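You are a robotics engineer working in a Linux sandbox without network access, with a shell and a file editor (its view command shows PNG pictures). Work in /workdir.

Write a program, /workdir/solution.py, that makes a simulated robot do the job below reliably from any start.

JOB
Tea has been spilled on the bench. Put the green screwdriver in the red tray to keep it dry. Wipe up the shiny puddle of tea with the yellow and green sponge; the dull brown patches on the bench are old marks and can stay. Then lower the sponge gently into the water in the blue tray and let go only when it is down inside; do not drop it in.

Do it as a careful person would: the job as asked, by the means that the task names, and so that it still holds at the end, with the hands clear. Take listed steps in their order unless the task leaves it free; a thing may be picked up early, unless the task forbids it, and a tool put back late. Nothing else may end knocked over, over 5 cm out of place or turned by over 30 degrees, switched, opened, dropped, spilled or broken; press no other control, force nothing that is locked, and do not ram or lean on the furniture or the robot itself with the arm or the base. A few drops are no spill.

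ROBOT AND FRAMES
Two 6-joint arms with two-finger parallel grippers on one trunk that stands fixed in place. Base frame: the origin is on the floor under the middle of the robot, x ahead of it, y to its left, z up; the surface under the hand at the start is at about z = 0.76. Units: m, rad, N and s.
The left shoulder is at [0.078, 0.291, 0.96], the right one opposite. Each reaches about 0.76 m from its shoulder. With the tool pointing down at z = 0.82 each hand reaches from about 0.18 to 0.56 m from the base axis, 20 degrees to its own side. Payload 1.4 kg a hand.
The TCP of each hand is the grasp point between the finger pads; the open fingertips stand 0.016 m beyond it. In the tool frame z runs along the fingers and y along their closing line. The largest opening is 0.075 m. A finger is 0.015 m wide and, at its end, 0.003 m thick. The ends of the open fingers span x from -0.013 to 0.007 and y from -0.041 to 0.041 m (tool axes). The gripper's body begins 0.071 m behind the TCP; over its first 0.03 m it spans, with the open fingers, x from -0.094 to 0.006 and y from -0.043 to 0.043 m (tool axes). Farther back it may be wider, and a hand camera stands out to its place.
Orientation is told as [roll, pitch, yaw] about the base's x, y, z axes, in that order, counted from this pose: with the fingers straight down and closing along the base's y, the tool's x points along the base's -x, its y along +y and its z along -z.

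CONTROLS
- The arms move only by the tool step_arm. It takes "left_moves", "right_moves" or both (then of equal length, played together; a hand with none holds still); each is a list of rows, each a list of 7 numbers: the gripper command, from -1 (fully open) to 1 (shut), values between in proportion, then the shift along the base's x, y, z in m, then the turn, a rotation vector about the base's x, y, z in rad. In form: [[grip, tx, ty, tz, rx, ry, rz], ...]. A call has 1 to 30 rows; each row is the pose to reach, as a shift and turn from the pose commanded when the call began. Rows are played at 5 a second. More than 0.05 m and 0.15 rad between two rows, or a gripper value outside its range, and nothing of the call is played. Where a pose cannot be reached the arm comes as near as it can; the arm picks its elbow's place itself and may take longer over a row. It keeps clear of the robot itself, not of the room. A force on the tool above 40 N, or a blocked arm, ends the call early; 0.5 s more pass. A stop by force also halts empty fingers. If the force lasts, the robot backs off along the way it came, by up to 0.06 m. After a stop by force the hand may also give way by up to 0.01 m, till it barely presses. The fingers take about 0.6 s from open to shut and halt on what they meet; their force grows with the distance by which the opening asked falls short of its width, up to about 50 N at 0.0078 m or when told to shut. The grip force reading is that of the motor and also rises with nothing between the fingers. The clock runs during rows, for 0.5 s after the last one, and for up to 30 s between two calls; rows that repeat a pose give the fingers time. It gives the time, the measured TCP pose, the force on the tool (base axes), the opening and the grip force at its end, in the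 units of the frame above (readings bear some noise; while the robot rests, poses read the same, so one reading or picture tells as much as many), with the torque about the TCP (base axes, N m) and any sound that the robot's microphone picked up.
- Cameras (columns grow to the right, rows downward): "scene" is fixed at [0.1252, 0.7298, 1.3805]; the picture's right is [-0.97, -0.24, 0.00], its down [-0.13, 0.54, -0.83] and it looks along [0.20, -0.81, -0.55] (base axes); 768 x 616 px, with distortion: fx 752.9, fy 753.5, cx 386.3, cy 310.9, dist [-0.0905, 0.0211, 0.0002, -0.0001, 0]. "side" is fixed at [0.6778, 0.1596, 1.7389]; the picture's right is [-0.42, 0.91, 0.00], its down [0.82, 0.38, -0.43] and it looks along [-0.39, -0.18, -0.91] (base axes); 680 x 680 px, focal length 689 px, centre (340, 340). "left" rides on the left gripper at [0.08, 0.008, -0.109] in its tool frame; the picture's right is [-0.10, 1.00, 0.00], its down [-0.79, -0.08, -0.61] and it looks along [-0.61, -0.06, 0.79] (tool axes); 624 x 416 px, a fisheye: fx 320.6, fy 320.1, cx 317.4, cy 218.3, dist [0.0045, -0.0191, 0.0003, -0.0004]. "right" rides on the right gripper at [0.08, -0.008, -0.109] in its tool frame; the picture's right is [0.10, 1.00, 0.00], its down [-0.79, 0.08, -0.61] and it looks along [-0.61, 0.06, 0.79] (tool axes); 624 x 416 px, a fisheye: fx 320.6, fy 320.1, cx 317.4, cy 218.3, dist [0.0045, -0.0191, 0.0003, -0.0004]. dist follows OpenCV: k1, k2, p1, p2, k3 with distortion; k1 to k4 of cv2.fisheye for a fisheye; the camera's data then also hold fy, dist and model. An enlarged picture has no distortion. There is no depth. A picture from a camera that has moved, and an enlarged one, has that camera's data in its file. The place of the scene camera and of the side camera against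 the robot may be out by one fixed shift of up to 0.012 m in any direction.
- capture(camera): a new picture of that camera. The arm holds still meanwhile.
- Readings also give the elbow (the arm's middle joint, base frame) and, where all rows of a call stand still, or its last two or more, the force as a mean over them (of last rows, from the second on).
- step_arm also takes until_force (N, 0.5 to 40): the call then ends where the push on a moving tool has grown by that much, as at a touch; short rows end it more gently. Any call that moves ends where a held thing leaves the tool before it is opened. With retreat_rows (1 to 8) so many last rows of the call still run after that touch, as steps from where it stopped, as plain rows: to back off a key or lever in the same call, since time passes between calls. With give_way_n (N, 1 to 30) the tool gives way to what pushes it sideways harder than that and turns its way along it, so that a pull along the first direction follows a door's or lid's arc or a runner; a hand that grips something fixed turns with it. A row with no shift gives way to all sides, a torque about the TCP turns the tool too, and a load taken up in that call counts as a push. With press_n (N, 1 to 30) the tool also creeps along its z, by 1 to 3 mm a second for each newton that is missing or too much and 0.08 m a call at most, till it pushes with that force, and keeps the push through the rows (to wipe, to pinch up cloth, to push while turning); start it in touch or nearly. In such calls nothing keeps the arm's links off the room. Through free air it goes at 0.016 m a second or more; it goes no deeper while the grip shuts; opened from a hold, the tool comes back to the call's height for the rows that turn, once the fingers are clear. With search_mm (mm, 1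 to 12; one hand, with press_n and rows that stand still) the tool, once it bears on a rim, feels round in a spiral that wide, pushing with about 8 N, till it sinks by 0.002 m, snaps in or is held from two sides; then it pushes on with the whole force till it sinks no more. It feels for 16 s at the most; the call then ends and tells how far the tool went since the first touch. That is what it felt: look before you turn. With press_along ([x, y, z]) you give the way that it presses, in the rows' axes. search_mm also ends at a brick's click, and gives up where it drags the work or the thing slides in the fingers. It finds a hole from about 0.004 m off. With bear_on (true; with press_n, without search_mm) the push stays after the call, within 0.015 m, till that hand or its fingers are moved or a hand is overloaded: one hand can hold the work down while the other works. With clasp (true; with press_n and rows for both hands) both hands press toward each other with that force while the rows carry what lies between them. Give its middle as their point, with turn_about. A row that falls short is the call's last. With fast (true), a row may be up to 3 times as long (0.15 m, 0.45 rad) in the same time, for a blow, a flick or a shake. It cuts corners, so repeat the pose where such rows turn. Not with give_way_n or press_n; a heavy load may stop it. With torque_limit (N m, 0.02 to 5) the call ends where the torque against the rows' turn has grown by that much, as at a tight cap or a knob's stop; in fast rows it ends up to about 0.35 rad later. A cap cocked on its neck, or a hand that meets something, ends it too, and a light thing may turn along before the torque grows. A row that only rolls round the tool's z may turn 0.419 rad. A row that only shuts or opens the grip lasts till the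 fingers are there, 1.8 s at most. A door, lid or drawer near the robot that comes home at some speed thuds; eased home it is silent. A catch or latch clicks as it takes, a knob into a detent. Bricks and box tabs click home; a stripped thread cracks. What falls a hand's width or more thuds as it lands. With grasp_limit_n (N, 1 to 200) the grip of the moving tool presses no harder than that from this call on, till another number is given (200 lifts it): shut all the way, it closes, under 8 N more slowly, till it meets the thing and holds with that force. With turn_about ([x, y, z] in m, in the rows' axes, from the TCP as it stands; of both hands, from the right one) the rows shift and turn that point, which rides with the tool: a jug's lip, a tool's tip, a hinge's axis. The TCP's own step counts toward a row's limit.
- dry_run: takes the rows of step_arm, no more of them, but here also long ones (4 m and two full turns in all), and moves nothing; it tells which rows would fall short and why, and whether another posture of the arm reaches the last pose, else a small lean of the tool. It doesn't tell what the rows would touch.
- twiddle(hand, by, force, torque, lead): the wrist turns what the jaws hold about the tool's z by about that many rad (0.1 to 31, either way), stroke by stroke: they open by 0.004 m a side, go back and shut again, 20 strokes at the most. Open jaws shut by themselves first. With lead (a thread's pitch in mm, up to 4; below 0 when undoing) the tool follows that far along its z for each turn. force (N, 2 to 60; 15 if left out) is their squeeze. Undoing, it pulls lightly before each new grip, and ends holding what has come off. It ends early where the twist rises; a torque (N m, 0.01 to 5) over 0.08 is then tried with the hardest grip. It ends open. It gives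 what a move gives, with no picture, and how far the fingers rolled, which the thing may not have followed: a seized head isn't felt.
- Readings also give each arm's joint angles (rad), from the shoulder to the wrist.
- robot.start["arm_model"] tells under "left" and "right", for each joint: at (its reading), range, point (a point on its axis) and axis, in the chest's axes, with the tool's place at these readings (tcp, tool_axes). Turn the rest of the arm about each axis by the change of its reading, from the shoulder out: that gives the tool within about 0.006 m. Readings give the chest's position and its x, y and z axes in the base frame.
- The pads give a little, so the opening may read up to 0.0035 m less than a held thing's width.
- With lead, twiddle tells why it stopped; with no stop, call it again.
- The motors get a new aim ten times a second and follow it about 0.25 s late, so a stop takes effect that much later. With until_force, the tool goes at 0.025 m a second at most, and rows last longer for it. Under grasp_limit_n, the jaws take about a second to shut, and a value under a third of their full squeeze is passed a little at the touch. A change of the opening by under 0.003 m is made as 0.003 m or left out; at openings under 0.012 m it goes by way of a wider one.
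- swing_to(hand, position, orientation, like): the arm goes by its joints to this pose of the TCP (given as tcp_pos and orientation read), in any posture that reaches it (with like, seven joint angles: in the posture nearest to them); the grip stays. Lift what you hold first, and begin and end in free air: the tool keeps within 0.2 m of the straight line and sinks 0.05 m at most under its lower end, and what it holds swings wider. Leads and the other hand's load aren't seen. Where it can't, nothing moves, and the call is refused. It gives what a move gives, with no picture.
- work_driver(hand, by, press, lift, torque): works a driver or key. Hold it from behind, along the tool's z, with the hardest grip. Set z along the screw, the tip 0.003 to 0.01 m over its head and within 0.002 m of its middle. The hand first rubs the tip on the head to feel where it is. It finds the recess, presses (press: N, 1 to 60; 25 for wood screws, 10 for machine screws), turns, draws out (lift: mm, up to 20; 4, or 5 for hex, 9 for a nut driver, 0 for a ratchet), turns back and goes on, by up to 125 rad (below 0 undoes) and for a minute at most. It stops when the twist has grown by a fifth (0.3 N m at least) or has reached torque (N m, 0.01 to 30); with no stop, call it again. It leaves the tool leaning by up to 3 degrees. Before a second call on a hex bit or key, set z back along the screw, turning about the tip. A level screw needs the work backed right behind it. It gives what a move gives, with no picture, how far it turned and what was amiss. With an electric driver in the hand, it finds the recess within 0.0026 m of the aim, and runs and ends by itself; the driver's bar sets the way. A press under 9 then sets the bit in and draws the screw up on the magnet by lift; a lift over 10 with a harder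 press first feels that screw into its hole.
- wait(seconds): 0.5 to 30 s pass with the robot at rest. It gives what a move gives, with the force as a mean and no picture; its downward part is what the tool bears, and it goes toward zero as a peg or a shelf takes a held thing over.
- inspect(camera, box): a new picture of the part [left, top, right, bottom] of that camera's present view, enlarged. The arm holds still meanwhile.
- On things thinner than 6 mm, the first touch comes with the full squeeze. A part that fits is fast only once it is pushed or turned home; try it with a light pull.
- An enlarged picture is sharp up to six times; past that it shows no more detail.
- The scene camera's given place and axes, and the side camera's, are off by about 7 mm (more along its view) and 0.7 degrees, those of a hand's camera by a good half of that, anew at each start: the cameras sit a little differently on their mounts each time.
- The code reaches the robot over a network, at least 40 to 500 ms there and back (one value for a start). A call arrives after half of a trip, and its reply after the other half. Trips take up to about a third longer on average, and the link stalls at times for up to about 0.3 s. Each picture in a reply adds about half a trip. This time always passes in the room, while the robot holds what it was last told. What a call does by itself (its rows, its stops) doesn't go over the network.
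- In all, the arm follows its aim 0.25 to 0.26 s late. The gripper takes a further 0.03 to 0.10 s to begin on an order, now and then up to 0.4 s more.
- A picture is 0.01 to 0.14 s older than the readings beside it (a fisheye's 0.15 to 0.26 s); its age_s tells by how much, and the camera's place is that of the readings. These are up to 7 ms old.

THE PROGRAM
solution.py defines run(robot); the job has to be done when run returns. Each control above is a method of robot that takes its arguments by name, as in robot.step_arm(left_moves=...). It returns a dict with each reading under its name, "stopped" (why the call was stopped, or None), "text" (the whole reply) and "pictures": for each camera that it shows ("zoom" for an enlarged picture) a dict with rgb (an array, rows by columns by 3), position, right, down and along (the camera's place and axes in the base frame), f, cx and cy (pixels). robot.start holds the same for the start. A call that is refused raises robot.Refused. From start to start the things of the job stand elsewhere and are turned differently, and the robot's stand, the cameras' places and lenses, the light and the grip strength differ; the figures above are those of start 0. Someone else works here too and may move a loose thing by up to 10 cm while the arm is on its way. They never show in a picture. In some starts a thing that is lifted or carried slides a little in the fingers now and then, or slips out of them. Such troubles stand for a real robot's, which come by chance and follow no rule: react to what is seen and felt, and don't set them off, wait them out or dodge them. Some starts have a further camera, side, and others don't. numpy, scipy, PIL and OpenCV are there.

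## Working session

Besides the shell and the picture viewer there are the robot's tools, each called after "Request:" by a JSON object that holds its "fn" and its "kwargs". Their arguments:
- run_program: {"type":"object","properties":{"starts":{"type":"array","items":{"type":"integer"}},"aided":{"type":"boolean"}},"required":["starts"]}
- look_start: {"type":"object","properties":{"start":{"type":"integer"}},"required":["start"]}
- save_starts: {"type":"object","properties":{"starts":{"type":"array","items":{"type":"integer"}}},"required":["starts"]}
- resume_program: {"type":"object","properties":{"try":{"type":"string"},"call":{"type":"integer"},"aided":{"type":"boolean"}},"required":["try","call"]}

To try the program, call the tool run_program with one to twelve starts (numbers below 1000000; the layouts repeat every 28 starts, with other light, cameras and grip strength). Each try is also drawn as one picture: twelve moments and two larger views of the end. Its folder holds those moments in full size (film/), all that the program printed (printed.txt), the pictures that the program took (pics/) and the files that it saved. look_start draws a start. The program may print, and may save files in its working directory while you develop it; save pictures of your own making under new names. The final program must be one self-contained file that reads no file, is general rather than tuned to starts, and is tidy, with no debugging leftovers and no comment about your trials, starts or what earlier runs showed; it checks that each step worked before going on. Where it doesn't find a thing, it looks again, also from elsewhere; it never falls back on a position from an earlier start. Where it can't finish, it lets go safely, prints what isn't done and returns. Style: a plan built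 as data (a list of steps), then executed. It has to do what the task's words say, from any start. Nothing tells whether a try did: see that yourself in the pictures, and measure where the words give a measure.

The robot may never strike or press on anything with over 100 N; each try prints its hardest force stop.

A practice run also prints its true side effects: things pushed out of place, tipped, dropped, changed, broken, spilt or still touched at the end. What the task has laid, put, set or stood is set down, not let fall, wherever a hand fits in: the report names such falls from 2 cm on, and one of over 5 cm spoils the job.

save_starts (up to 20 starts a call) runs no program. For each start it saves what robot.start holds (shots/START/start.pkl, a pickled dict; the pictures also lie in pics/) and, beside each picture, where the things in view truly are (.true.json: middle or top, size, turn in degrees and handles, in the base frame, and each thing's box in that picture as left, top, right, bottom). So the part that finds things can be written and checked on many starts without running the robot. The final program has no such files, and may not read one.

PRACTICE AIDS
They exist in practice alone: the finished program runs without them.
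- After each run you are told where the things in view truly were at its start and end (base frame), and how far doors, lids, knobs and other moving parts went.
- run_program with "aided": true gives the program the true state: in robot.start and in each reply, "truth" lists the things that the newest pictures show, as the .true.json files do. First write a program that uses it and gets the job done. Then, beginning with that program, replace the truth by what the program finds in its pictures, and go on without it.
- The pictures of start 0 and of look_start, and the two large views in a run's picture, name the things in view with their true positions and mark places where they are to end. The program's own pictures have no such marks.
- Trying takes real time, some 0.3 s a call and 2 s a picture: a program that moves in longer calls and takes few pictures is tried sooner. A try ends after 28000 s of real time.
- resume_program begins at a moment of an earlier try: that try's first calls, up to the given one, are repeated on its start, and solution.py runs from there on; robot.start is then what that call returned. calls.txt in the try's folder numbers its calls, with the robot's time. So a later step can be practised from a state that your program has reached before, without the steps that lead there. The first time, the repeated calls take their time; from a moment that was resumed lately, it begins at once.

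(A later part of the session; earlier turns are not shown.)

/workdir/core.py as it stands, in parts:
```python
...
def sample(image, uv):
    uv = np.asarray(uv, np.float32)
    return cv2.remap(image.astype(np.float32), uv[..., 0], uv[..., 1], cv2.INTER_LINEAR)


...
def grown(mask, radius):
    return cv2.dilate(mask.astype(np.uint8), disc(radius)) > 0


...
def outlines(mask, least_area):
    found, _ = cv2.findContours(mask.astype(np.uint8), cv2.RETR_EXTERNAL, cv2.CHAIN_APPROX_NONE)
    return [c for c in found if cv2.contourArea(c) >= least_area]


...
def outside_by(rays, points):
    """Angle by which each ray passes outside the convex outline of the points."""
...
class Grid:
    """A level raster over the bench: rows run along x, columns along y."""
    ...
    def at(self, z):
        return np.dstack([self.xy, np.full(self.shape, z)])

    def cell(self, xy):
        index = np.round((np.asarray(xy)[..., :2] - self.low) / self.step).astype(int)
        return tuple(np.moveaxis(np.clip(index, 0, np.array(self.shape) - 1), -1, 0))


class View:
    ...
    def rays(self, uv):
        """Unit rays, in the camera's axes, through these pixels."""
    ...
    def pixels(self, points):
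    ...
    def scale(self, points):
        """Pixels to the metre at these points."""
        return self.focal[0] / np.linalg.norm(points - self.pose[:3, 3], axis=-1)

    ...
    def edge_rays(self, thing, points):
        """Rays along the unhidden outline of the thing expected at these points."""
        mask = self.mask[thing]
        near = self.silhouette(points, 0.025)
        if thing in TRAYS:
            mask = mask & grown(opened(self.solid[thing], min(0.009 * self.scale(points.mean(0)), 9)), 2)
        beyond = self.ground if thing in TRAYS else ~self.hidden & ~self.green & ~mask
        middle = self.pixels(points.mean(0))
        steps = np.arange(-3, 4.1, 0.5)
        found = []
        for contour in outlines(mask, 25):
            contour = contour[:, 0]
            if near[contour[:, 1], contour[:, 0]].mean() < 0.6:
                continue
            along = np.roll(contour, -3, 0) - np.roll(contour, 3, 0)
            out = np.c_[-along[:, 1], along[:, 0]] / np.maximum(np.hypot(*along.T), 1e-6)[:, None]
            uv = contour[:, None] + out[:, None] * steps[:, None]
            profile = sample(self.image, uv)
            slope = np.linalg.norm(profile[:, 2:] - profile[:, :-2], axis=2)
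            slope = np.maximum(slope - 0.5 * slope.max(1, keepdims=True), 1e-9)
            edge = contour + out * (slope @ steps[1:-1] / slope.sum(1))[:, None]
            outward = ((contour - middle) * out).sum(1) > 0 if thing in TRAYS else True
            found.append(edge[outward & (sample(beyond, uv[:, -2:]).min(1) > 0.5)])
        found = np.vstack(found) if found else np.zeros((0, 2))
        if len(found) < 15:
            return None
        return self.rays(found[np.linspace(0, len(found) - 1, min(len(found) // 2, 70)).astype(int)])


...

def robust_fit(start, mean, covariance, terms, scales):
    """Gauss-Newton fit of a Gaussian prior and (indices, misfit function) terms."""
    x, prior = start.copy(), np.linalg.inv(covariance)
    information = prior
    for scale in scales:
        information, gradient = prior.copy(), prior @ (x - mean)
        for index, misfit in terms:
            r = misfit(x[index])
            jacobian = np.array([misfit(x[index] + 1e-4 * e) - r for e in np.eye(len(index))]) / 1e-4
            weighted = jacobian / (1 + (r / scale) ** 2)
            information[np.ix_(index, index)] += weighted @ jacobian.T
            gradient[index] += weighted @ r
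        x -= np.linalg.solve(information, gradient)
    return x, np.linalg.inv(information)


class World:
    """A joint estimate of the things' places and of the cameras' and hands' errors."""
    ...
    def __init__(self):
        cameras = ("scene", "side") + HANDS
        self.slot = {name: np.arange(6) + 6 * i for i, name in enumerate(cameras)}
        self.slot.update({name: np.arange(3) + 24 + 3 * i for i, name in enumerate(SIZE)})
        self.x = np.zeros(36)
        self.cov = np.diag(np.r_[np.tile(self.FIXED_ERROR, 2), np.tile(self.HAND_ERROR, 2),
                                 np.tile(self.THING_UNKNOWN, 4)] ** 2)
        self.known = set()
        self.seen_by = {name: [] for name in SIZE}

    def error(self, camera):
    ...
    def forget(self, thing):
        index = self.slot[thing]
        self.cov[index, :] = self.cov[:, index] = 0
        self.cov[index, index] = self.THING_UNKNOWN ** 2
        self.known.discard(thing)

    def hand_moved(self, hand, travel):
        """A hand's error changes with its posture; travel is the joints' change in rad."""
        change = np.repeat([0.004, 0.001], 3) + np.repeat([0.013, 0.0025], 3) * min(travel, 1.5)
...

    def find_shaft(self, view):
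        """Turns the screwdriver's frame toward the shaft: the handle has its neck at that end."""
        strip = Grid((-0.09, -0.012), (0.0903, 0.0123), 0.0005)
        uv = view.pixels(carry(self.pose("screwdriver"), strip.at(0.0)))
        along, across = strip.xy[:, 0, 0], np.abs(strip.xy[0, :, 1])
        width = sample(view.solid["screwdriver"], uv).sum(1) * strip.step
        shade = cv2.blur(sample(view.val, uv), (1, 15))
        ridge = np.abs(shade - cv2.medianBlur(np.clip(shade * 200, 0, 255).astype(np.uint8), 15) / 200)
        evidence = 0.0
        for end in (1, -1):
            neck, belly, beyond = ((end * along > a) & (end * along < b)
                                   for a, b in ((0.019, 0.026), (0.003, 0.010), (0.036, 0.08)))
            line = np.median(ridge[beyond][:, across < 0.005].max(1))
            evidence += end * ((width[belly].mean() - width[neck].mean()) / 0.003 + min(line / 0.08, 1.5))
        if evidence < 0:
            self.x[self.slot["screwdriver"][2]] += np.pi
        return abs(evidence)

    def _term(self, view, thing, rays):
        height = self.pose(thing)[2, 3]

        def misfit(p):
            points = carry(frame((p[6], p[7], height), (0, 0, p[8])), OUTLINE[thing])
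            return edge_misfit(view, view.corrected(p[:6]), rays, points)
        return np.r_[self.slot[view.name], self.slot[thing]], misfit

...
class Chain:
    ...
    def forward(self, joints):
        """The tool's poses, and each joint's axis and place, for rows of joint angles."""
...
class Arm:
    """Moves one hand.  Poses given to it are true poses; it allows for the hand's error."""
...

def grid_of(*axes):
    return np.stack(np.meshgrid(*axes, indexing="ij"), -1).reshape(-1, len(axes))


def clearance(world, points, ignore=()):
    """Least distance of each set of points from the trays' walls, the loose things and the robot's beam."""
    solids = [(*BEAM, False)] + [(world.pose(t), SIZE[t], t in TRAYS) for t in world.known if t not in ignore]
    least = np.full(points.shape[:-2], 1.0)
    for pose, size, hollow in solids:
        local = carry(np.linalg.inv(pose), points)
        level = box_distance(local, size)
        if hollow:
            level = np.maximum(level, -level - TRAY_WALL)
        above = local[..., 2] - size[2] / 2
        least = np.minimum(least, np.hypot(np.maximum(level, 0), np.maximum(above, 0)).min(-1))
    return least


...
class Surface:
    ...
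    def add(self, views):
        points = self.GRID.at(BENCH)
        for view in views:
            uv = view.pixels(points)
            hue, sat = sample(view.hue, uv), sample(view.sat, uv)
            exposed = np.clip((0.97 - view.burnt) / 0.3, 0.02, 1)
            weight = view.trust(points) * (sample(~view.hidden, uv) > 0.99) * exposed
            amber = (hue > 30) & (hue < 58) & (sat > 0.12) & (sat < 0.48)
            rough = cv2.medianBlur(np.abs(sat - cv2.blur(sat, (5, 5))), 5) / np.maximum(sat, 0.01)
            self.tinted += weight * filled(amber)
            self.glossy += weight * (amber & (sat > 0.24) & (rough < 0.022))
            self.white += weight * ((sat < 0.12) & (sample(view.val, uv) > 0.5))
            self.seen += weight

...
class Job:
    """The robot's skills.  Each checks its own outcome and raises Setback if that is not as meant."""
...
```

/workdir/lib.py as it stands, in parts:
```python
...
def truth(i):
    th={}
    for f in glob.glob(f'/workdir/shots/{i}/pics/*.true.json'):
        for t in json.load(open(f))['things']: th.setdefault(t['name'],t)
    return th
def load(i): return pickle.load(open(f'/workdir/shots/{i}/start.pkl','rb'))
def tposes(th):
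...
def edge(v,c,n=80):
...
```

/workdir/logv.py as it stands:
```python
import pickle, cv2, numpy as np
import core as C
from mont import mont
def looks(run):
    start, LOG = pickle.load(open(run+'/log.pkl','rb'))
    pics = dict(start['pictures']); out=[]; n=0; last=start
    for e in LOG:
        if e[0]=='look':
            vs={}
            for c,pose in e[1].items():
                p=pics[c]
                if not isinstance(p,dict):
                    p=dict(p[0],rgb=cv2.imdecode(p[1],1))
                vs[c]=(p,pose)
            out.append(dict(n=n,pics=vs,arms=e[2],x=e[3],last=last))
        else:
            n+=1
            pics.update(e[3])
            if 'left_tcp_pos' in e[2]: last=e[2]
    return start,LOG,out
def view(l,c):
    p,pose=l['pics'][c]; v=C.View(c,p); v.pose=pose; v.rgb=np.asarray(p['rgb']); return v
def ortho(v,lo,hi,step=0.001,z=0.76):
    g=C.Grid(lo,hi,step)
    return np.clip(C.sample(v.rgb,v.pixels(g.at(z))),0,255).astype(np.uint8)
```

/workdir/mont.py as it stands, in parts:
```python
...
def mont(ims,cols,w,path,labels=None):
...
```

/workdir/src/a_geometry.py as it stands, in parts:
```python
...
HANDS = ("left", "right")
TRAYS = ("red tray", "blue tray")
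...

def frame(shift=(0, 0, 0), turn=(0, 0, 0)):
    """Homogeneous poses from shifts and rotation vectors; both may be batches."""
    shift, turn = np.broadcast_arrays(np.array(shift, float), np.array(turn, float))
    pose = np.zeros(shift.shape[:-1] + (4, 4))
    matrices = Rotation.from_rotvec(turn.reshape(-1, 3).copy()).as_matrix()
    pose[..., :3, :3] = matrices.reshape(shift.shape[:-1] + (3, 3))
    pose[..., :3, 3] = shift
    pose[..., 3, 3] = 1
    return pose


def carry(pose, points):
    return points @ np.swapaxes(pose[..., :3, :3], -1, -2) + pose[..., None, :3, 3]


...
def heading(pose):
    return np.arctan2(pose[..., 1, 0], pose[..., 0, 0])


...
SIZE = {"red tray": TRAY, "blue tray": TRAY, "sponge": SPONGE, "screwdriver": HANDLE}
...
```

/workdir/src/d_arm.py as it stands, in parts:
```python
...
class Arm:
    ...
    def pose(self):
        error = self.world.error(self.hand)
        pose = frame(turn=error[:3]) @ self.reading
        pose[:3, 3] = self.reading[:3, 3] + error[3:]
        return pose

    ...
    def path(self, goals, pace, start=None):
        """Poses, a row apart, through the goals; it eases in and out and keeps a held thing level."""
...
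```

View /workdir/start0/pics/000_side.png

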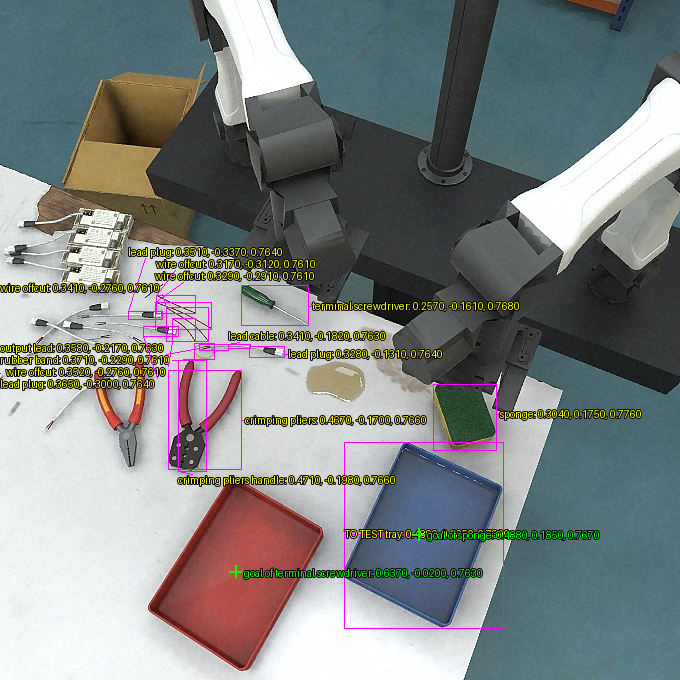

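```bash
cd /workdir && ls runs tmp; cat mont.py lib.py summ.py moved.py tmp/t_plan2.py; cat shots/0/pics/*side*.true.json | head -c 5000
```

```text
runs:
003_start0
004_start11
007_start3
008_start19
008_start2
008_start23

tmp:
a.png
a.py
b.png
b.py
fitlib.py
m1.png
m_left_1.png
m_left_13.png
m_right_1.png
m_scene_1.png
m_scene_13.png
m_side_1.png
o1.txt
o2.txt
startviews.pkl
t1.py
t2.py
t3.py
t4.py
t5.py
t6.py
t7.py
t_plan.py
t_plan2.py
t_start.py
t_tea.py
import pickle,sys,cv2,numpy as np
def mont(ims,cols,w,path,labels=None):
    out=[]
    h=int(max(im.shape[0]*w/im.shape[1] for im in ims))
    for i,im in enumerate(ims):
        r=cv2.resize(im,(w,int(im.shape[0]*w/im.shape[1])),interpolation=cv2.INTER_AREA)
        if r.ndim==2: r=np.dstack([r]*3)
        c=np.zeros((h,w,3),np.uint8); c[:r.shape[0]]=r[:h]
        if labels: cv2.putText(c,str(labels[i]),(4,18),0,0.6,(255,0,255),2)
        out.append(c)
    while len(out)%cols: out.append(np.zeros((h,w,3),np.uint8))
    M=np.vstack([np.hstack(out[i:i+cols]) for i in range(0,len(out),cols)])
    cv2.imwrite(path,M[...,::-1])
if __name__=='__main__':
    cam=sys.argv[1]; ids=range(int(sys.argv[2]),int(sys.argv[3]))
    ims=[pickle.load(open(f'shots/{i}/start.pkl','rb'))['pictures'][cam]['rgb'] for i in ids]
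    mont(ims,int(sys.argv[4]),int(sys.argv[5]),f'tmp/m_{cam}_{sys.argv[2]}.png',list(ids))
import numpy as np, cv2, pickle, json, glob
from scipy.spatial.transform import Rotation as Rot
from scipy.optimize import least_squares
DOWN=np.diag([-1.,1.,-1.])
class View:
    def __init__(s,p):
        s.rgb=np.asarray(p['rgb']); s.pos=np.array(p['position'],float)
        A=np.array([p['right'],p['down'],p['along']],float).T
        u,_,vt=np.linalg.svd(A); s.R=u@vt
        s.f=np.array([p['f'],p.get('fy',p['f'])],float); s.c=np.array([p['cx'],p['cy']],float)
        s.model=p.get('model'); s.dist=np.array(p.get('dist',np.zeros(5)),float)
        s.K=np.array([[s.f[0],0,s.c[0]],[0,s.f[1],s.c[1]],[0,0,1]])
    def local_rays(s,uv):
        uv=np.asarray(uv,float).reshape(-1,2); q=(uv-s.c)/s.f
        if s.model=='fisheye':
            rd=np.maximum(np.hypot(*q.T),1e-9); th=rd.copy(); k=s.dist
            for _ in range(8):
                t2=th*th; th=rd/(1+t2*(k[0]+t2*(k[1]+t2*(k[2]+t2*k[3]))))
            return np.c_[q*(np.sin(th)/rd)[:,None],np.cos(th)]
        if s.model: q=cv2.undistortPoints(uv[:,None],s.K,s.dist)[:,0]
        d=np.c_[q,np.ones(len(q))]; return d/np.linalg.norm(d,axis=1)[:,None]
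    def local_pixels(s,c):
        if s.model=='fisheye':
            r=np.maximum(np.hypot(c[:,0],c[:,1]),1e-9); th=np.arctan2(r,c[:,2]); k=s.dist; t2=np.minimum(th,1.5)**2
            q=c[:,:2]*(th*(1+t2*(k[0]+t2*(k[1]+t2*(k[2]+t2*k[3]))))/r)[:,None]
        else:
            q=c[:,:2]/np.maximum(c[:,2:],1e-6)
            if s.model:
                k=s.dist; r2=np.minimum((q*q).sum(1),1.0); x,y=q.T; g=1+r2*(k[0]+r2*(k[1]+r2*k[4]))
                q=np.c_[x*g+2*k[2]*x*y+k[3]*(r2+2*x*x),y*g+k[2]*(r2+2*y*y)+2*k[3]*x*y]
        return q*s.f+s.c
    def pixels(s,P): return s.local_pixels((np.asarray(P,float).reshape(-1,3)-s.pos)@s.R)
    def on_plane(s,uv,z):
        d=s.local_rays(uv)@s.R.T
        return s.pos+d*((z-s.pos[2])/np.minimum(d[:,2],-1e-3))[:,None]
    def ortho(s,x0,x1,y0,y1,res,z=0.76):
        X,Y=np.meshgrid(np.arange(x0,x1,res),np.arange(y0,y1,res),indexing='ij')
        uv=s.pixels(np.c_[X.ravel(),Y.ravel(),np.full(X.size,z)]).astype(np.float32).reshape(*X.shape,2)
        return cv2.remap(s.rgb,uv[...,0],uv[...,1],cv2.INTER_LINEAR)
def truth(i):
    th={}
    for f in glob.glob(f'/workdir/shots/{i}/pics/*.true.json'):
        for t in json.load(open(f))['things']: th.setdefault(t['name'],t)
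    return th
def load(i): return pickle.load(open(f'/workdir/shots/{i}/start.pkl','rb'))
def tposes(th):
    if isinstance(th,list): th={t['name']:t for t in th}
    o={}
    if 'terminal screwdriver' in th: t=th['terminal screwdriver']; o['driver']=np.array([*t['centre'][:2],np.radians(t['yaw'])])
    if 'tray reject' in th: t=th['tray reject']; o['red']=np.array([*t['top'][:2],np.radians(t['yaw'])])
    if 'TO TEST tray' in th: t=th['TO TEST tray']; o['blue']=np.array([*t['centre'][:2],np.radians(t['yaw'])])
    if 'sponge' in th:
        t=th['sponge']; c=np.array(t['corners'])[:,:2]; e=[c[1]-c[0],c[2]-c[1],c[3]-c[2],c[0]-c[3]]
        d=(e[1]-e[3]) if np.linalg.norm(e[1])>np.linalg.norm(e[0]) else e[0]-e[2]
        o['sponge']=np.array([*t['centre'][:2],np.arctan2(d[1],d[0])])
    return o

def balanced(rgb):
    x=rgb[::3,::3].reshape(-1,3).astype(float); mx=x.max(1)
    x=x[(mx-x.min(1)<0.2*mx)&(mx>110)]
    w=np.median(x[x.mean(1)>=np.percentile(x.mean(1),40)],0) if len(x)>50 else np.full(3,220.)
    return (rgb/w).astype(np.float32)
def masks(v):
    if hasattr(v,'m'): return v.m
    v.img=balanced(v.rgb)
    h,s,val=cv2.split(cv2.cvtColor(cv2.GaussianBlur(v.img,(0,0),0.7),cv2.COLOR_RGB2HSV))
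    band=lambda a,b:(h-a)%360<b-a
    m=dict(red=band(-12,12)&(s>0.35)&(val>0.1),blue=band(204,235)&(s>0.25)&(val>0.1),
           green=band(95,155)&(s>0.22)&(val>0.1),yellow=band(41,95)&(s>0.4)&(val>0.15),
           ground=((val>0.45)&(s<0.35))|(band(175,200)&(s>0.2)&(val>0.2)))
    v.m=m; v.hsv=(h,s,val); return m
def rbox(l,w,r,z):
    a=np.linspace(0,np.pi/2,5); q=np.c_[l/2-r+r*np.cos(a),w/2-r+r*np.sin(a)]
    q=np.vstack([q,q[::-1]*[-1,1],-q,q[::-1]*[1,-1]]); return np.c_[q,np.full(len(q),z)]
def place(shape,p,z=0.76):
    c,s=np.cos(p[2]),np.sin(p[2]); return shape@np.array([[c,s,0],[-s,c,0],[0,0,1]])+[p[0],p[1],z]
def blobs(mask,min_px=40):
    mask=cv2.morphologyEx(mask.astype(np.uint8),cv2.MORPH_OPEN,np.ones((2,2),np.uint8),anchor=(0,0)) if False else mask.astype(np.uint8)
    cs,_=cv2.findContours(mask,cv2.RETR_EXTERNAL,cv2.CHAIN_APPROX_NONE)
    cs=[c[:,0].astype(float) for c in cs if cv2.contourArea(c)>=min_px]
    return sorted(cs,key=lambda c:-cv2.contourArea(c.astype(np.float32)))
def sample(img,uv):
    uv=uv.astype(np.float32); return cv2.remap(img,uv[...,0],uv[...,1],cv2.INTER_LINEAR,borderMode=cv2.BORDER_CONSTANT)
def edge(v,c,n=80):
    t=np.roll(c,-3,0)-np.roll(c,3,0); t/=np.maximum(np.linalg.norm(t,axis=1),1e-6)[:,None]
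    nrm=np.c_[-t[:,1],t[:,0]]
    k=np.arange(-3,4.1,0.5); uv=c[:,None]+nrm[:,None]*k[None,:,None]
    ok=sample((v.m['ground']|v.m['yellow']).astype(np.float32),uv[:,-2:]).min(1)>0.5
    prof=sample(v.img,uv); g=np.linalg.norm(prof[:,2:]-prof[:,:-2],axis=2)
    g=np.maximum(g-0.5*g.max(1,keepdims=True),0)+1e-9
    pts=(c+nrm*((g*k[1:-1]).sum(1)/g.sum(1))[:,None])[ok]
    if len(pts)>n: pts=pts[np.linspace(0,len(pts)-1,n).astype(int)]
    return pts
def gap(rays,P):
    """signed angle of rays outside the outline of points P (camera frame)"""
    a=P.mean(0); a/=np.linalg.norm(a); e1=np.cross(a,[0.,1,0.01]); e1/=np.linalg.norm(e1); e2=np.cross(a,e1)
    q=np.c_[P@e1,P@e2]/np.maximum(P@a,1e-3)[:,None]
    H=P[cv2.convexHull(q.astype(np.float32),returnPoints=False)[:,0]]
    N=np.cross(H,np.roll(H,-1,0)); N/=np.maximum(np.linalg.norm(N,axis=1),1e-12)[:,None]; N*=-np.sign(N@a)[:,None]
    return (rays@N.T).max(1)

class Chain:
    def __init__(s,model,chest):
        k=[0,1,3,4,5,6]
        s.at=np.array(model['at'])[k]; s.lim=np.array(model['range'])[k]
        s.pt=np.array(model['point'])[k]+chest; s.ax=np.array(model['axis'])[k]; s.ax/=np.linalg.norm(s.ax,axis=1)[:,None]
        s.tcp=np.array(model['tcp'])+chest; u,_,vt=np.linalg.svd(np.array(model['tool_axes']).T); s.R0=u@vt
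        s.K=np.array([[[0,-z,y],[z,0,-x],[-y,x,0]] for x,y,z in s.ax]); s.K2=s.K@s.K
    def fk(s,q):
        n=len(q); R=np.tile(np.eye(3),(n,1,1)); t=np.zeros((n,3)); A=[]; P=[]
        for j in range(6):
            A.append(R@s.ax[j]); P.append(R@s.pt[j]+t); d=(q[:,j]-s.at[j])[:,None,None]
            R=R@(np.eye(3)+np.sin(d)*s.K[j]+(1-np.cos(d))*s.K2[j]); t=P[-1]-R@s.pt[j]
        return R@s.tcp+t,R@s.R0,np.stack(A,1),np.stack(P,1)
    def ik(s,p,R,q0=None):
        p=np.asarray(p,float).reshape(-1,3); R=np.asarray(R).reshape(-1,3,3)
        q=np.tile(s.at,(len(p),1)) if q0 is None else np.broadcast_to(q0,(len(p),6)).copy()
        for it in range(30):
            pp,RR,A,P=s.fk(q)
            e=np.c_[p-pp,0.2*Rot.from_matrix(R@RR.transpose(0,2,1)).as_rotvec()]
            J=np.concatenate([np.cross(A,pp[:,None]-P),0.2*A],2)
            dq=np.linalg.solve(J@J.transpose(0,2,1)+1e-4*np.eye(6),J@e[...,None])[...,0]
            q=np.clip(q+dq*np.minimum(1,0.4/np.abs(dq).max(1).clip(1e-9))[:,None],s.lim[:,0],s.lim[:,1])
        m=np.minimum(q-s.lim[:,0],s.lim[:,1]-q).min(1)
        return q,np.where(np.linalg.norm(e,axis=1)<0.001,m,-np.linalg.norm(e,axis=1))
import pickle,json,glob,sys,os
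import numpy as np
for i in range(40):
    if not os.path.exists(f'shots/{i}/start.pkl'): continue
    s=pickle.load(open(f'shots/{i}/start.pkl','rb'))
    th={}
    for f in glob.glob(f'shots/{i}/pics/*.true.json'):
        for t in json.load(open(f))['things']:
            th.setdefault(t['name'],t)
    def g(n):
        t=th.get(n)
        if not t: return None
        return (t.get('centre') or t.get('top')), t.get('yaw')
    print(i,list(s['pictures'].keys())[3:], 'sd',g('terminal screwdriver'),'red',g('tray reject'),'blue',g('TO TEST tray'),'sp',g('sponge'))
    print('    ',sorted(set(th)-{'terminal screwdriver','tray reject','TO TEST tray','sponge'}), s['pictures']['scene']['position'])
import sys; sys.path.insert(0,'/workdir')
from logv import *
def moved(run):
    s,L=pickle.load(open(run+'/log.pkl','rb')); n=0; last={}; out=[]
    for t in s.get('truth') or []: last[t['name']]=t
    for e in L:
        if e[0]=='look': continue
        n+=1
        for t in e[2].get('truth') or []:
            k=t['name']
            if k in('tray reject','TO TEST tray'):
                p=np.array(t.get('top') or t['centre']); q=last.get(k)
                if q is None or np.linalg.norm(p-np.array(q.get('top') or q['centre']))>0.0025:
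                    out.append(f"#{n} {e[0]} {k} {p.tolist()} {t['yaw']}"); last[k]=t
    return out
if __name__=='__main__':
    for r in sys.argv[1:]: print(r,*moved(r),sep='\n  ')
import sys,time; sys.path.insert(0,'/workdir')
import lib
from core import *
from mont import mont
np.set_printoptions(precision=2,suppress=True,linewidth=170)
class R:
    Refused=KeyError
    def dry_run(s,**k): return {}
from multiprocessing import Pool
def one(i):
    s=lib.load(i); r=R(); r.start=s
    job=Job(r); w=job.world
    job.park=lambda a:None; job.look=lambda *a:None; job.travel=lambda *a:None
    try: job.survey()
    except Setback as e: return f'{i} {e}',np.zeros((340,450,3),np.uint8)
    w.forget('screwdriver')
    t=time.time()
    arm,g=choose_grasp(w,job.arms.values(),'sponge','blue tray',lambda a,g:choose_strokes(w,a,g,job.tea,job.clutter)[1]/4); t=time.time()-t
    if arm is None: return f'{i} NONE',np.zeros((340,450,3),np.uint8)
    w.forget('sponge')
    t2=time.time(); tools,c=choose_strokes(w,arm,g,job.tea,job.clutter); t2=time.time()-t2
    sp=tools@np.linalg.inv(g)
    im=np.full((*Surface.GRID.shape,3),255,np.uint8); im[job.clutter]=90; im[job.watched]=(200,230,255); im[job.tea]=(200,150,0)
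    def poly(P,col): cv2.polylines(im,[np.array(Surface.GRID.cell(P))[::-1].T.astype(np.int32)],True,col,1)
    for p in sp: poly(carry(p,rounded_rectangle(SPONGE,0.005,0)),(0,160,0))
    poly(carry(w.pose('red tray'),rounded_rectangle(TRAY,0.005,0)),(255,0,0)); poly(carry(w.pose('blue tray'),rounded_rectangle(TRAY,0.005,0)),(0,0,255))
    tool,cl=choose_laying(w,arm,'sponge','blue tray',g); poly(carry(tool@np.linalg.inv(g),rounded_rectangle(SPONGE,0.005,0)),(0,160,0))
    return f'{i:2d} {arm.hand:5s} lean {np.degrees(np.arccos(-g[2,2])):3.0f} yaw {np.degrees(heading(sp[0])):4.0f} c {c:.1f} lay {cl:.1f} room {arm.room(tools).min():.2f} len {np.linalg.norm(sp[0,:2,3]-sp[1,:2,3]):.2f} w {np.linalg.norm(sp[2,:2,3]-sp[1,:2,3]):.3f} {t:.1f}s {t2:.1f}s',im
if __name__=='__main__':
    cv2.setNumThreads(0)
    res=Pool(4).map(one,range(28))
    print('\n'.join(r[0] for r in res)); mont([r[1][20:,60:] for r in res],6,260,'tmp/m1.png',list(range(28)))
{"time_s": 0.0, "things": [{"name": "terminal screwdriver", "centre": [0.257, -0.161, 0.768], "size": [0.126, 0.018, 0.016], "yaw": 83.0, "tilt": 0, "foot_top_z": [0.76, 0.776], "box": [241, 285, 308, 325]}, {"name": "tray reject", "top": [0.637, -0.02, 0.763], "size": [0.188, 0.138], "yaw": -5.0}, {"name": "sponge", "centre": [0.304, 0.175, 0.776], "corners": [[0.358, 0.18, 0.789], [0.32, 0.226, 0.763], [0.25, 0.17, 0.763], [0.288, 0.124, 0.763]], "top_z": 0.792, "box": [433, 384, 496, 450]}, {"name": "TO TEST tray", "centre": [0.488, 0.185, 0.78], "size": [0.2, 0.15, 0.04], "yaw": 179.0, "tilt": 0, "foot_top_z": [0.76, 0.8], "box": [344, 442, 503, 628]}, {"name": "lead plug", "centre": [0.328, -0.131, 0.764], "moves": "turns", "axis": [-0.97, -0.26, 0.0], "pivot": [0.335, -0.166, 0.763], "now": 0.0, "shut_open": [0.0, 75.0], "box":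 [249, 346, 284, 357]}, {"name": "lead cable", "centre": [0.341, -0.182, 0.763], "moves": "turns", "axis": [-0.91, -0.41, 0.0], "pivot": [0.347, -0.198, 0.763], "now": -0.0, "shut_open": [0.0, 75.0], "box": [228, 344, 250, 348]}, {"name": "output lead", "centre": [0.358, -0.217, 0.763], "size": [0.01, 0.004, 0.05], "yaw": -141.0, "tilt": 88, "foot_top_z": [0.76, 0.766], "box": [199, 344, 228, 350]}, {"name": "rubber band", "centre": [0.371, -0.229, 0.761], "size": [0.035, 0.027, 0.003], "yaw": -90.0, "tilt": 0, "foot_top_z": [0.76, 0.763], "box": [194, 343, 214, 359]}, {"name": "crimping pliers", "centre": [0.467, -0.17, 0.766], "size": [0.161, 0.067, 0.017], "yaw": 12.0, "tilt": 0, "foot_top_z": [0.758, 0.775], "box": [168, 370, 241, 469]}, {"name": "wire offcut", "centre": [0.341, -0.276, 0.761], "size": [0.092, 0.026, 0.003], "yaw": -90.0, "tilt": 0, "foot_top_z": [0.76, 0.763], "box": [166, 307, 208, 341]}, {"name": "wire offcut", "centre": [0.352, -0.276, 0.761], "size": [0.055, 0.023, 0.003], "yaw": -90.0, "tilt": 0, "foot_top_z": [0.76, 0.763], "box": [172, 318, 195, 341]}, {"name": "wire offcut", "centre": [0.329, -0.291, 0.761], "size": [0.108, 0.008, 0.002], "yaw": -90.0, "tilt": 0, "foot_top_z": [0.76, 0.762], "box": [155, 302, 211, 329]}, {"name": "crimping pliers handle", "centre": [0.471, -0.198, 0.766], "moves": "turns", "axis": [0.0, 0.0, 1.0], "pivot": [0.503, -0.174, 0.766], "now": 0.0, "shut_open": [0.0, 32.0], "box": [178, 360, 206, 471]}, {"name": "wire offcut", "centre": [0.317, -0.312, 0.761], "size": [0.075, 0.005, 0.002], "yaw": -90.0, "tilt": 0, "foot_top_z": [0.76, 0.762], "box": [156, 295, 195, 313]}, {"name": "lead plug", "centre": [0.365, -0.3, 0.764], "moves": "turns", "axis": [-0.97, -0.23, 0.0], "pivot": [0.374, -0.336, 0.763], "now": -0.1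, "shut_open": [0.0, 75.0], "box": [143, 326, 178, 336]}, {"name": "lead plug", "centre": [0.351, -0.337, 0.764], "moves": "turns", "axis": [-0.91, -0.41, 0.0], "pivot": [0.366, -0.369, 0.763], "now": -0.1, "shut_open": [0.0, 75.0], "box": [128, 311, 162, 319]}]}
```

```bash
cd /workdir && cat > tmp/t_shaft.py <<'EOF'
import sys; sys.path.insert(0,'/workdir')
from logv import *
ims=[];lab=[]
for run in sys.argv[1:]:
    s,L,ls=looks('runs/'+run)
    k=0
    for l in ls:
        if any(a[2] for a in l['arms'].values()): break
        w=C.World(); w.x=l['x'].copy(); w.known=set(C.SIZE)
        for c in l['pics']:
            v=view(l,c); p=w.pose('screwdriver')
            if c in C.HANDS and (np.linalg.norm(v.pose[:3,3]-p[:3,3])>0.27 or k>2): continue
            if c not in C.HANDS and l is not ls[1]: continue
            k+=c in C.HANDS
            g=C.Grid((-0.11,-0.02),(0.11,0.02),0.0005)
            ims.append(np.clip(C.sample(v.rgb,v.pixels(C.carry(p,g.at(0.0)))),0,255).astype(np.uint8).transpose(1,0,2)); lab.append(f"{run[4:]} {l['n']} {c}")
mont(ims,3,440,'tmp/m1.png',lab)
EOF
python3 tmp/t_shaft.py 007_start3 008_start19 008_start2 008_start23
```

```text
(no output)
```

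View /workdir/tmp/m1.png

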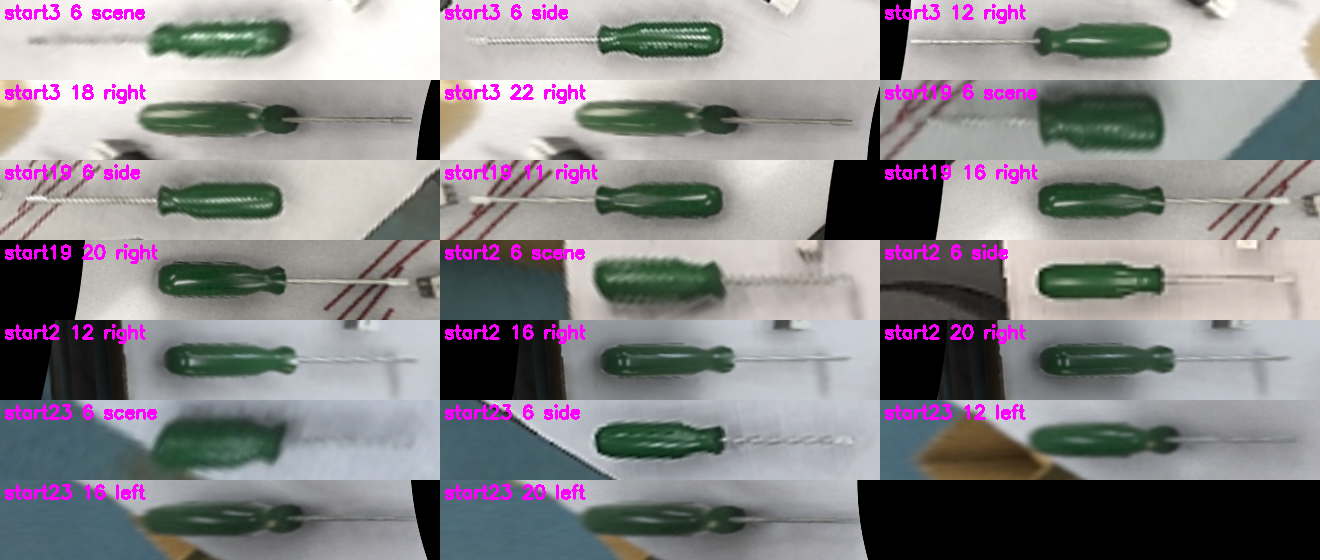

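```bash
cd /workdir && python3 - <<'EOF'
import re
def sub(path, old, new, count=1):
    s=open(path).read()
    assert s.count(old)>=1, (path, old)
    assert count!=1 or s.count(old)==1, (path, old, s.count(old))
    open(path,'w').write(s.replace(old,new))

# hull filter for edge points
sub('src/b_view.py', '''        found = []
        for contour in outlines(mask, 25):
            contour = contour[:, 0]
            if near[contour[:, 1], contour[:, 0]].mean() < 0.6:
                continue
''', '''        contours = [c[:, 0] for c in outlines(mask, 25) if near[c[:, 0, 1], c[:, 0, 0]].mean() > 0.6]
        found = []
        for contour in contours:
''')
sub('src/b_view.py', '''            outward = ((contour - middle) * out).sum(1) > 0 if thing in TRAYS else True
            found.append(edge[outward & (sample(beyond, uv[:, -2:]).min(1) > 0.5)])
''', '''            outermost = outside_by(self.rays(contour), self.rays(np.vstack(contours))) > -2.5 / self.focal[0]
            found.append(edge[outermost & (sample(beyond, uv[:, -2:]).min(1) > 0.5)])
''')
sub('src/b_view.py', '''        middle = self.pixels(points.mean(0))
        steps''', '''        steps''')

# shaft evidence
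s=open('src/c_world.py').read()
a=s.index('    def find_shaft'); b=s.index('    def _term')
s=s[:a]+'''    def _face_shaft(self, views):
        """Turns the screwdriver's frame toward the end at which the pictures so far show its shaft."""
        pose = self.pose("screwdriver")
        self.shaft += pose[:2, 0] * sum(shaft_evidence(view, pose) for view in views)
        if self.shaft @ pose[:2, 0] < 0:
            self.x[self.slot["screwdriver"][2]] += np.pi

'''+s[b:]
s=s.replace('''def robust_fit(''','''def shaft_evidence(view, pose):
    """Positive if the handle has its neck, and a thin line runs on from it, at the pose's +x end."""
    strip = Grid((0.0, -0.016), (0.08, 0.0163), 0.0005)
    along, across = strip.xy[:, 0, 0], strip.xy[0, :, 1]
    beyond = np.flatnonzero(along > 0.038)
    lines = grid_of(np.arange(-0.003, 0.0031, 0.0005), np.arange(-0.1, 0.101, 0.01))
    columns = strip.cell(np.dstack(np.broadcast_arrays(along[beyond], lines[:, :1] + lines[:, 1:] * along[beyond])))[1]
    strengths = []
    for end in (1, -1):
        uv = view.pixels(carry(pose, end * strip.at(0.0)))
        shade = np.clip(sample(view.val, uv) * 200, 0, 255).astype(np.uint8)
        ridge = cv2.blur(np.abs(shade.astype(np.float32) - cv2.medianBlur(shade, 17)), (3, 3))
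        line = np.percentile(ridge[beyond, columns], 30, axis=1).max()
        width = sample(view.solid["screwdriver"], uv).sum(1) * strip.step
        neck = width[(along > 0.019) & (along < 0.025)].mean()
        strengths.append(np.array([np.log(line + 3), -np.clip(neck, 0.006, 0.02) / 0.004]))
    return np.clip(strengths[0] - strengths[1], -1.5, 1.5) * min(view.scale(pose[:3, 3]) / 1200, 1)


def robust_fit(''')
s=s.replace('''        self.known = set()
''','''        self.known = set()
        self.shaft = np.zeros(2)
''')
s=s.replace('''        self.known.discard(thing)
''','''        self.known.discard(thing)
        if thing == "screwdriver":
            self.shaft = np.zeros(2)
''')
open('src/c_world.py','w').write(s)

s=open('src/e_plan.py').read()
g=s[s.index('def grid_of'):s.index('def clearance')]
open('src/e_plan.py','w').write(s.replace(g,''))
sub('src/a_geometry.py','def frame(', g+'def frame(')
sub('src/f_tea.py','''(sample(~view.hidden, uv) > 0.99) * exposed''','''~grown(sample(~view.hidden, uv) < 0.99, 3) * exposed''')
EOF
./build.sh
cat > tmp/t_shaft2.py <<'EOF'
import sys; sys.path.insert(0,'/workdir')
import lib
from logv import *
from core import *
np.set_printoptions(precision=1,suppress=True,linewidth=170)
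class R:
    Refused=KeyError
def one(i):
    s=lib.load(i); r=R(); r.start=s
    job=Job(r); w=job.world; t=lib.tposes(lib.truth(i)).get('driver')
    if 'screwdriver' not in w.known or t is None: return f'{i} -',None
    p=w.pose('screwdriver'); sg=np.sign(np.cos(heading(p)-t[2]))
    ev={c:sg*shaft_evidence(job.views[c],p) for c in w.seen_by['screwdriver']}
    return f"{i} {sum(e.sum() for e in ev.values()):.1f} "+' '.join(f'{c[:2]}{e}' for c,e in ev.items()),ev
if __name__=='__main__':
    from multiprocessing import Pool
    cv2.setNumThreads(0)
    res=Pool(2).map(one,range(80))
    print('\n'.join(r[0] for r in res if r[1] and (sum(e.sum() for e in r[1].values())<1.0 or min(e.sum() for e in r[1].values())<-0.2)))
    print(sum(r[1] is None for r in res),'not seen')
    for c in ('scene','side','left','right'):
        e=np.array([r[1][c] for r in res if r[1] and c in r[1]])
        if len(e): print(c,len(e),e.mean(0).round(2).tolist(),e.std(0).round(2).tolist(),e.min(0).round(2).tolist())
    for run in ('007_start3','008_start19','008_start2','008_start23'):
        s,L,ls=looks('runs/'+run); out=[]
        for l in ls:
            if any(a[2] for a in l['arms'].values()): break
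            w=World(); w.x=l['x'].copy(); w.known=set(SIZE); p=w.pose('screwdriver')
            y=np.radians([t for t in s['truth'] if 'screwd' in t['name']][0]['yaw'])
            for c in l['pics']:
                v=view(l,c)
                if c in HANDS and np.linalg.norm(v.pose[:3,3]-p[:3,3])<0.3: out.append(f"{l['n']}{np.sign(np.cos(heading(p)-y))*shaft_evidence(v,p)}")
        print(run,*out)
EOF
time python3 tmp/t_shaft2.py
```

```text
1340 solution.py
12 3.1 sc[ 0.2 -0.4] ri[0.9 1.1] le[0.2 0.4] si[0.4 0.4]
39 3.7 sc[0.4 0.7] ri[1.1 1.1] le[ 0.7 -0.1] si[ 0.4 -0.8]
0 not seen
scene 79 [0.35, 0.52] [0.23, 0.2] [-0.0, -0.39]
side 74 [0.48, 0.65] [0.23, 0.36] [0.03, -0.75]
left 80 [0.48, 0.45] [0.27, 0.3] [-0.16, -0.66]
right 79 [0.77, 0.91] [0.28, 0.23] [0.1, -0.27]
007_start3 12[1.4 1. ] 18[ 1.3 -0.4] 22[ 1.1 -0.4] 27[ 1.3 -1.5]
008_start19 11[1.5 1.5] 16[1.4 1.5] 20[1.5 1.5] 24[1.5 1.5] 29[1.5 1.5] 33[1.5 1.5]
008_start2 12[1.1 0.5] 16[1.5 1.2] 20[1.3 1.4] 25[1.4 1.5] 39[1.1 0.3] 43[-0.   1.5] 57[1.5 1. ] 61[1.5 1.5] 65[1.5 1.5] 70[1.2 1.5]
008_start23 12[0.3 0.9] 16[1.4 1.4] 20[1.5 1.5] 25[1.5 0.8] 29[ 1.5 -0.5]
real	1m52.888s
user	3m33.968s
sys	0m1.236s
```

```bash
cd /workdir && grep -n "shaft" src/*.py | head -30 && python3 - <<'EOF'
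import sys; sys.path.insert(0,'.')
import lib, numpy as np
from core import *
s=lib.load(0)
for h in HANDS:
    m=s['arm_model'][h]; print(h, np.round(m['range'],2).tolist()); print(np.round(m['point'],3).tolist())
class R: pass
r=R(); r.start=s
a=Arm(r,'right',World())
q=np.tile(a.chain.rest,(40,1)); q[:,2]=np.linspace(*a.chain.limits[2],40)
T,ax,pl=a.chain.forward(q)
w=carry(T,np.array([[-0.044,0,-0.2]]))[:,0]
print(np.c_[q[:,2],np.linalg.norm(w-pl[:,1],axis=1),np.linalg.norm(pl[:,3]-pl[:,1],axis=1)].round(3)[::3])
print(np.linalg.inv(T[0])@np.c_[pl[0],np.ones(6)].T)
EOF
```

```text
src/c_world.py:40:def shaft_evidence(view, pose):
src/c_world.py:92:        self.shaft = np.zeros(2)
src/c_world.py:116:            self.shaft = np.zeros(2)
src/c_world.py:180:    def _face_shaft(self, views):
src/c_world.py:181:        """Turns the screwdriver's frame toward the end at which the pictures so far show its shaft."""
src/c_world.py:183:        self.shaft += pose[:2, 0] * sum(shaft_evidence(view, pose) for view in views)
src/c_world.py:184:        if self.shaft @ pose[:2, 0] < 0:
src/g_job.py:201:                print("shaft", self.world.find_shaft(self.views[arm.hand]))
left [[-2.58, 3.02], [-1.54, 2.06], [0.0, 0.0], [0.03, 3.05], [-1.54, 1.54], [0.03, 3.11], [-2.06, 2.06]]
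[[0.06, 0.3, -0.041], [0.078, 0.291, 0.0], [0.078, 0.291, 0.0], [0.116, 0.271, 0.26], [0.34, 0.154, 0.272], [0.375, 0.135, 0.198], [0.34, 0.153, 0.163]]
right [[-2.58, 3.02], [-1.54, 2.06], [0.0, 0.0], [0.03, 3.05], [-1.54, 1.54], [0.03, 3.11], [-2.06, 2.06]]
[[0.06, -0.3, -0.041], [0.074, -0.286, 0.0], [0.074, -0.286, 0.0], [0.129, -0.234, 0.253], [0.309, -0.063, 0.299], [0.338, -0.036, 0.225], [0.309, -0.063, 0.19]]
[[0.035 0.512 0.514]
 [0.267 0.51  0.516]
 [0.499 0.501 0.512]
 [0.732 0.485 0.501]
 [0.964 0.463 0.483]
 [1.196 0.434 0.458]
 [1.428 0.4   0.428]
 [1.661 0.36  0.391]
 [1.893 0.316 0.35 ]
 [2.125 0.267 0.303]
 [2.358 0.215 0.253]
 [2.59  0.16  0.199]
 [2.822 0.103 0.143]
 [3.054 0.045 0.085]]
[[ 3.60761147e-01  3.28273784e-01  1.36373255e-01 -4.42469039e-02
  -7.27397248e-02 -4.40356683e-02]
 [-3.82350254e-01 -3.51616822e-01 -1.70376611e-01 -2.74931790e-04
   2.71686446e-02  5.42272807e-05]
 [-2.10137227e-01 -2.01562411e-01 -1.95106959e-01 -2.40356123e-01
  -1.66353290e-01 -1.31056045e-01]
 [ 1.00000000e+00  1.00000000e+00  1.00000000e+00  1.00000000e+00
   1.00000000e+00  1.00000000e+00]]
```

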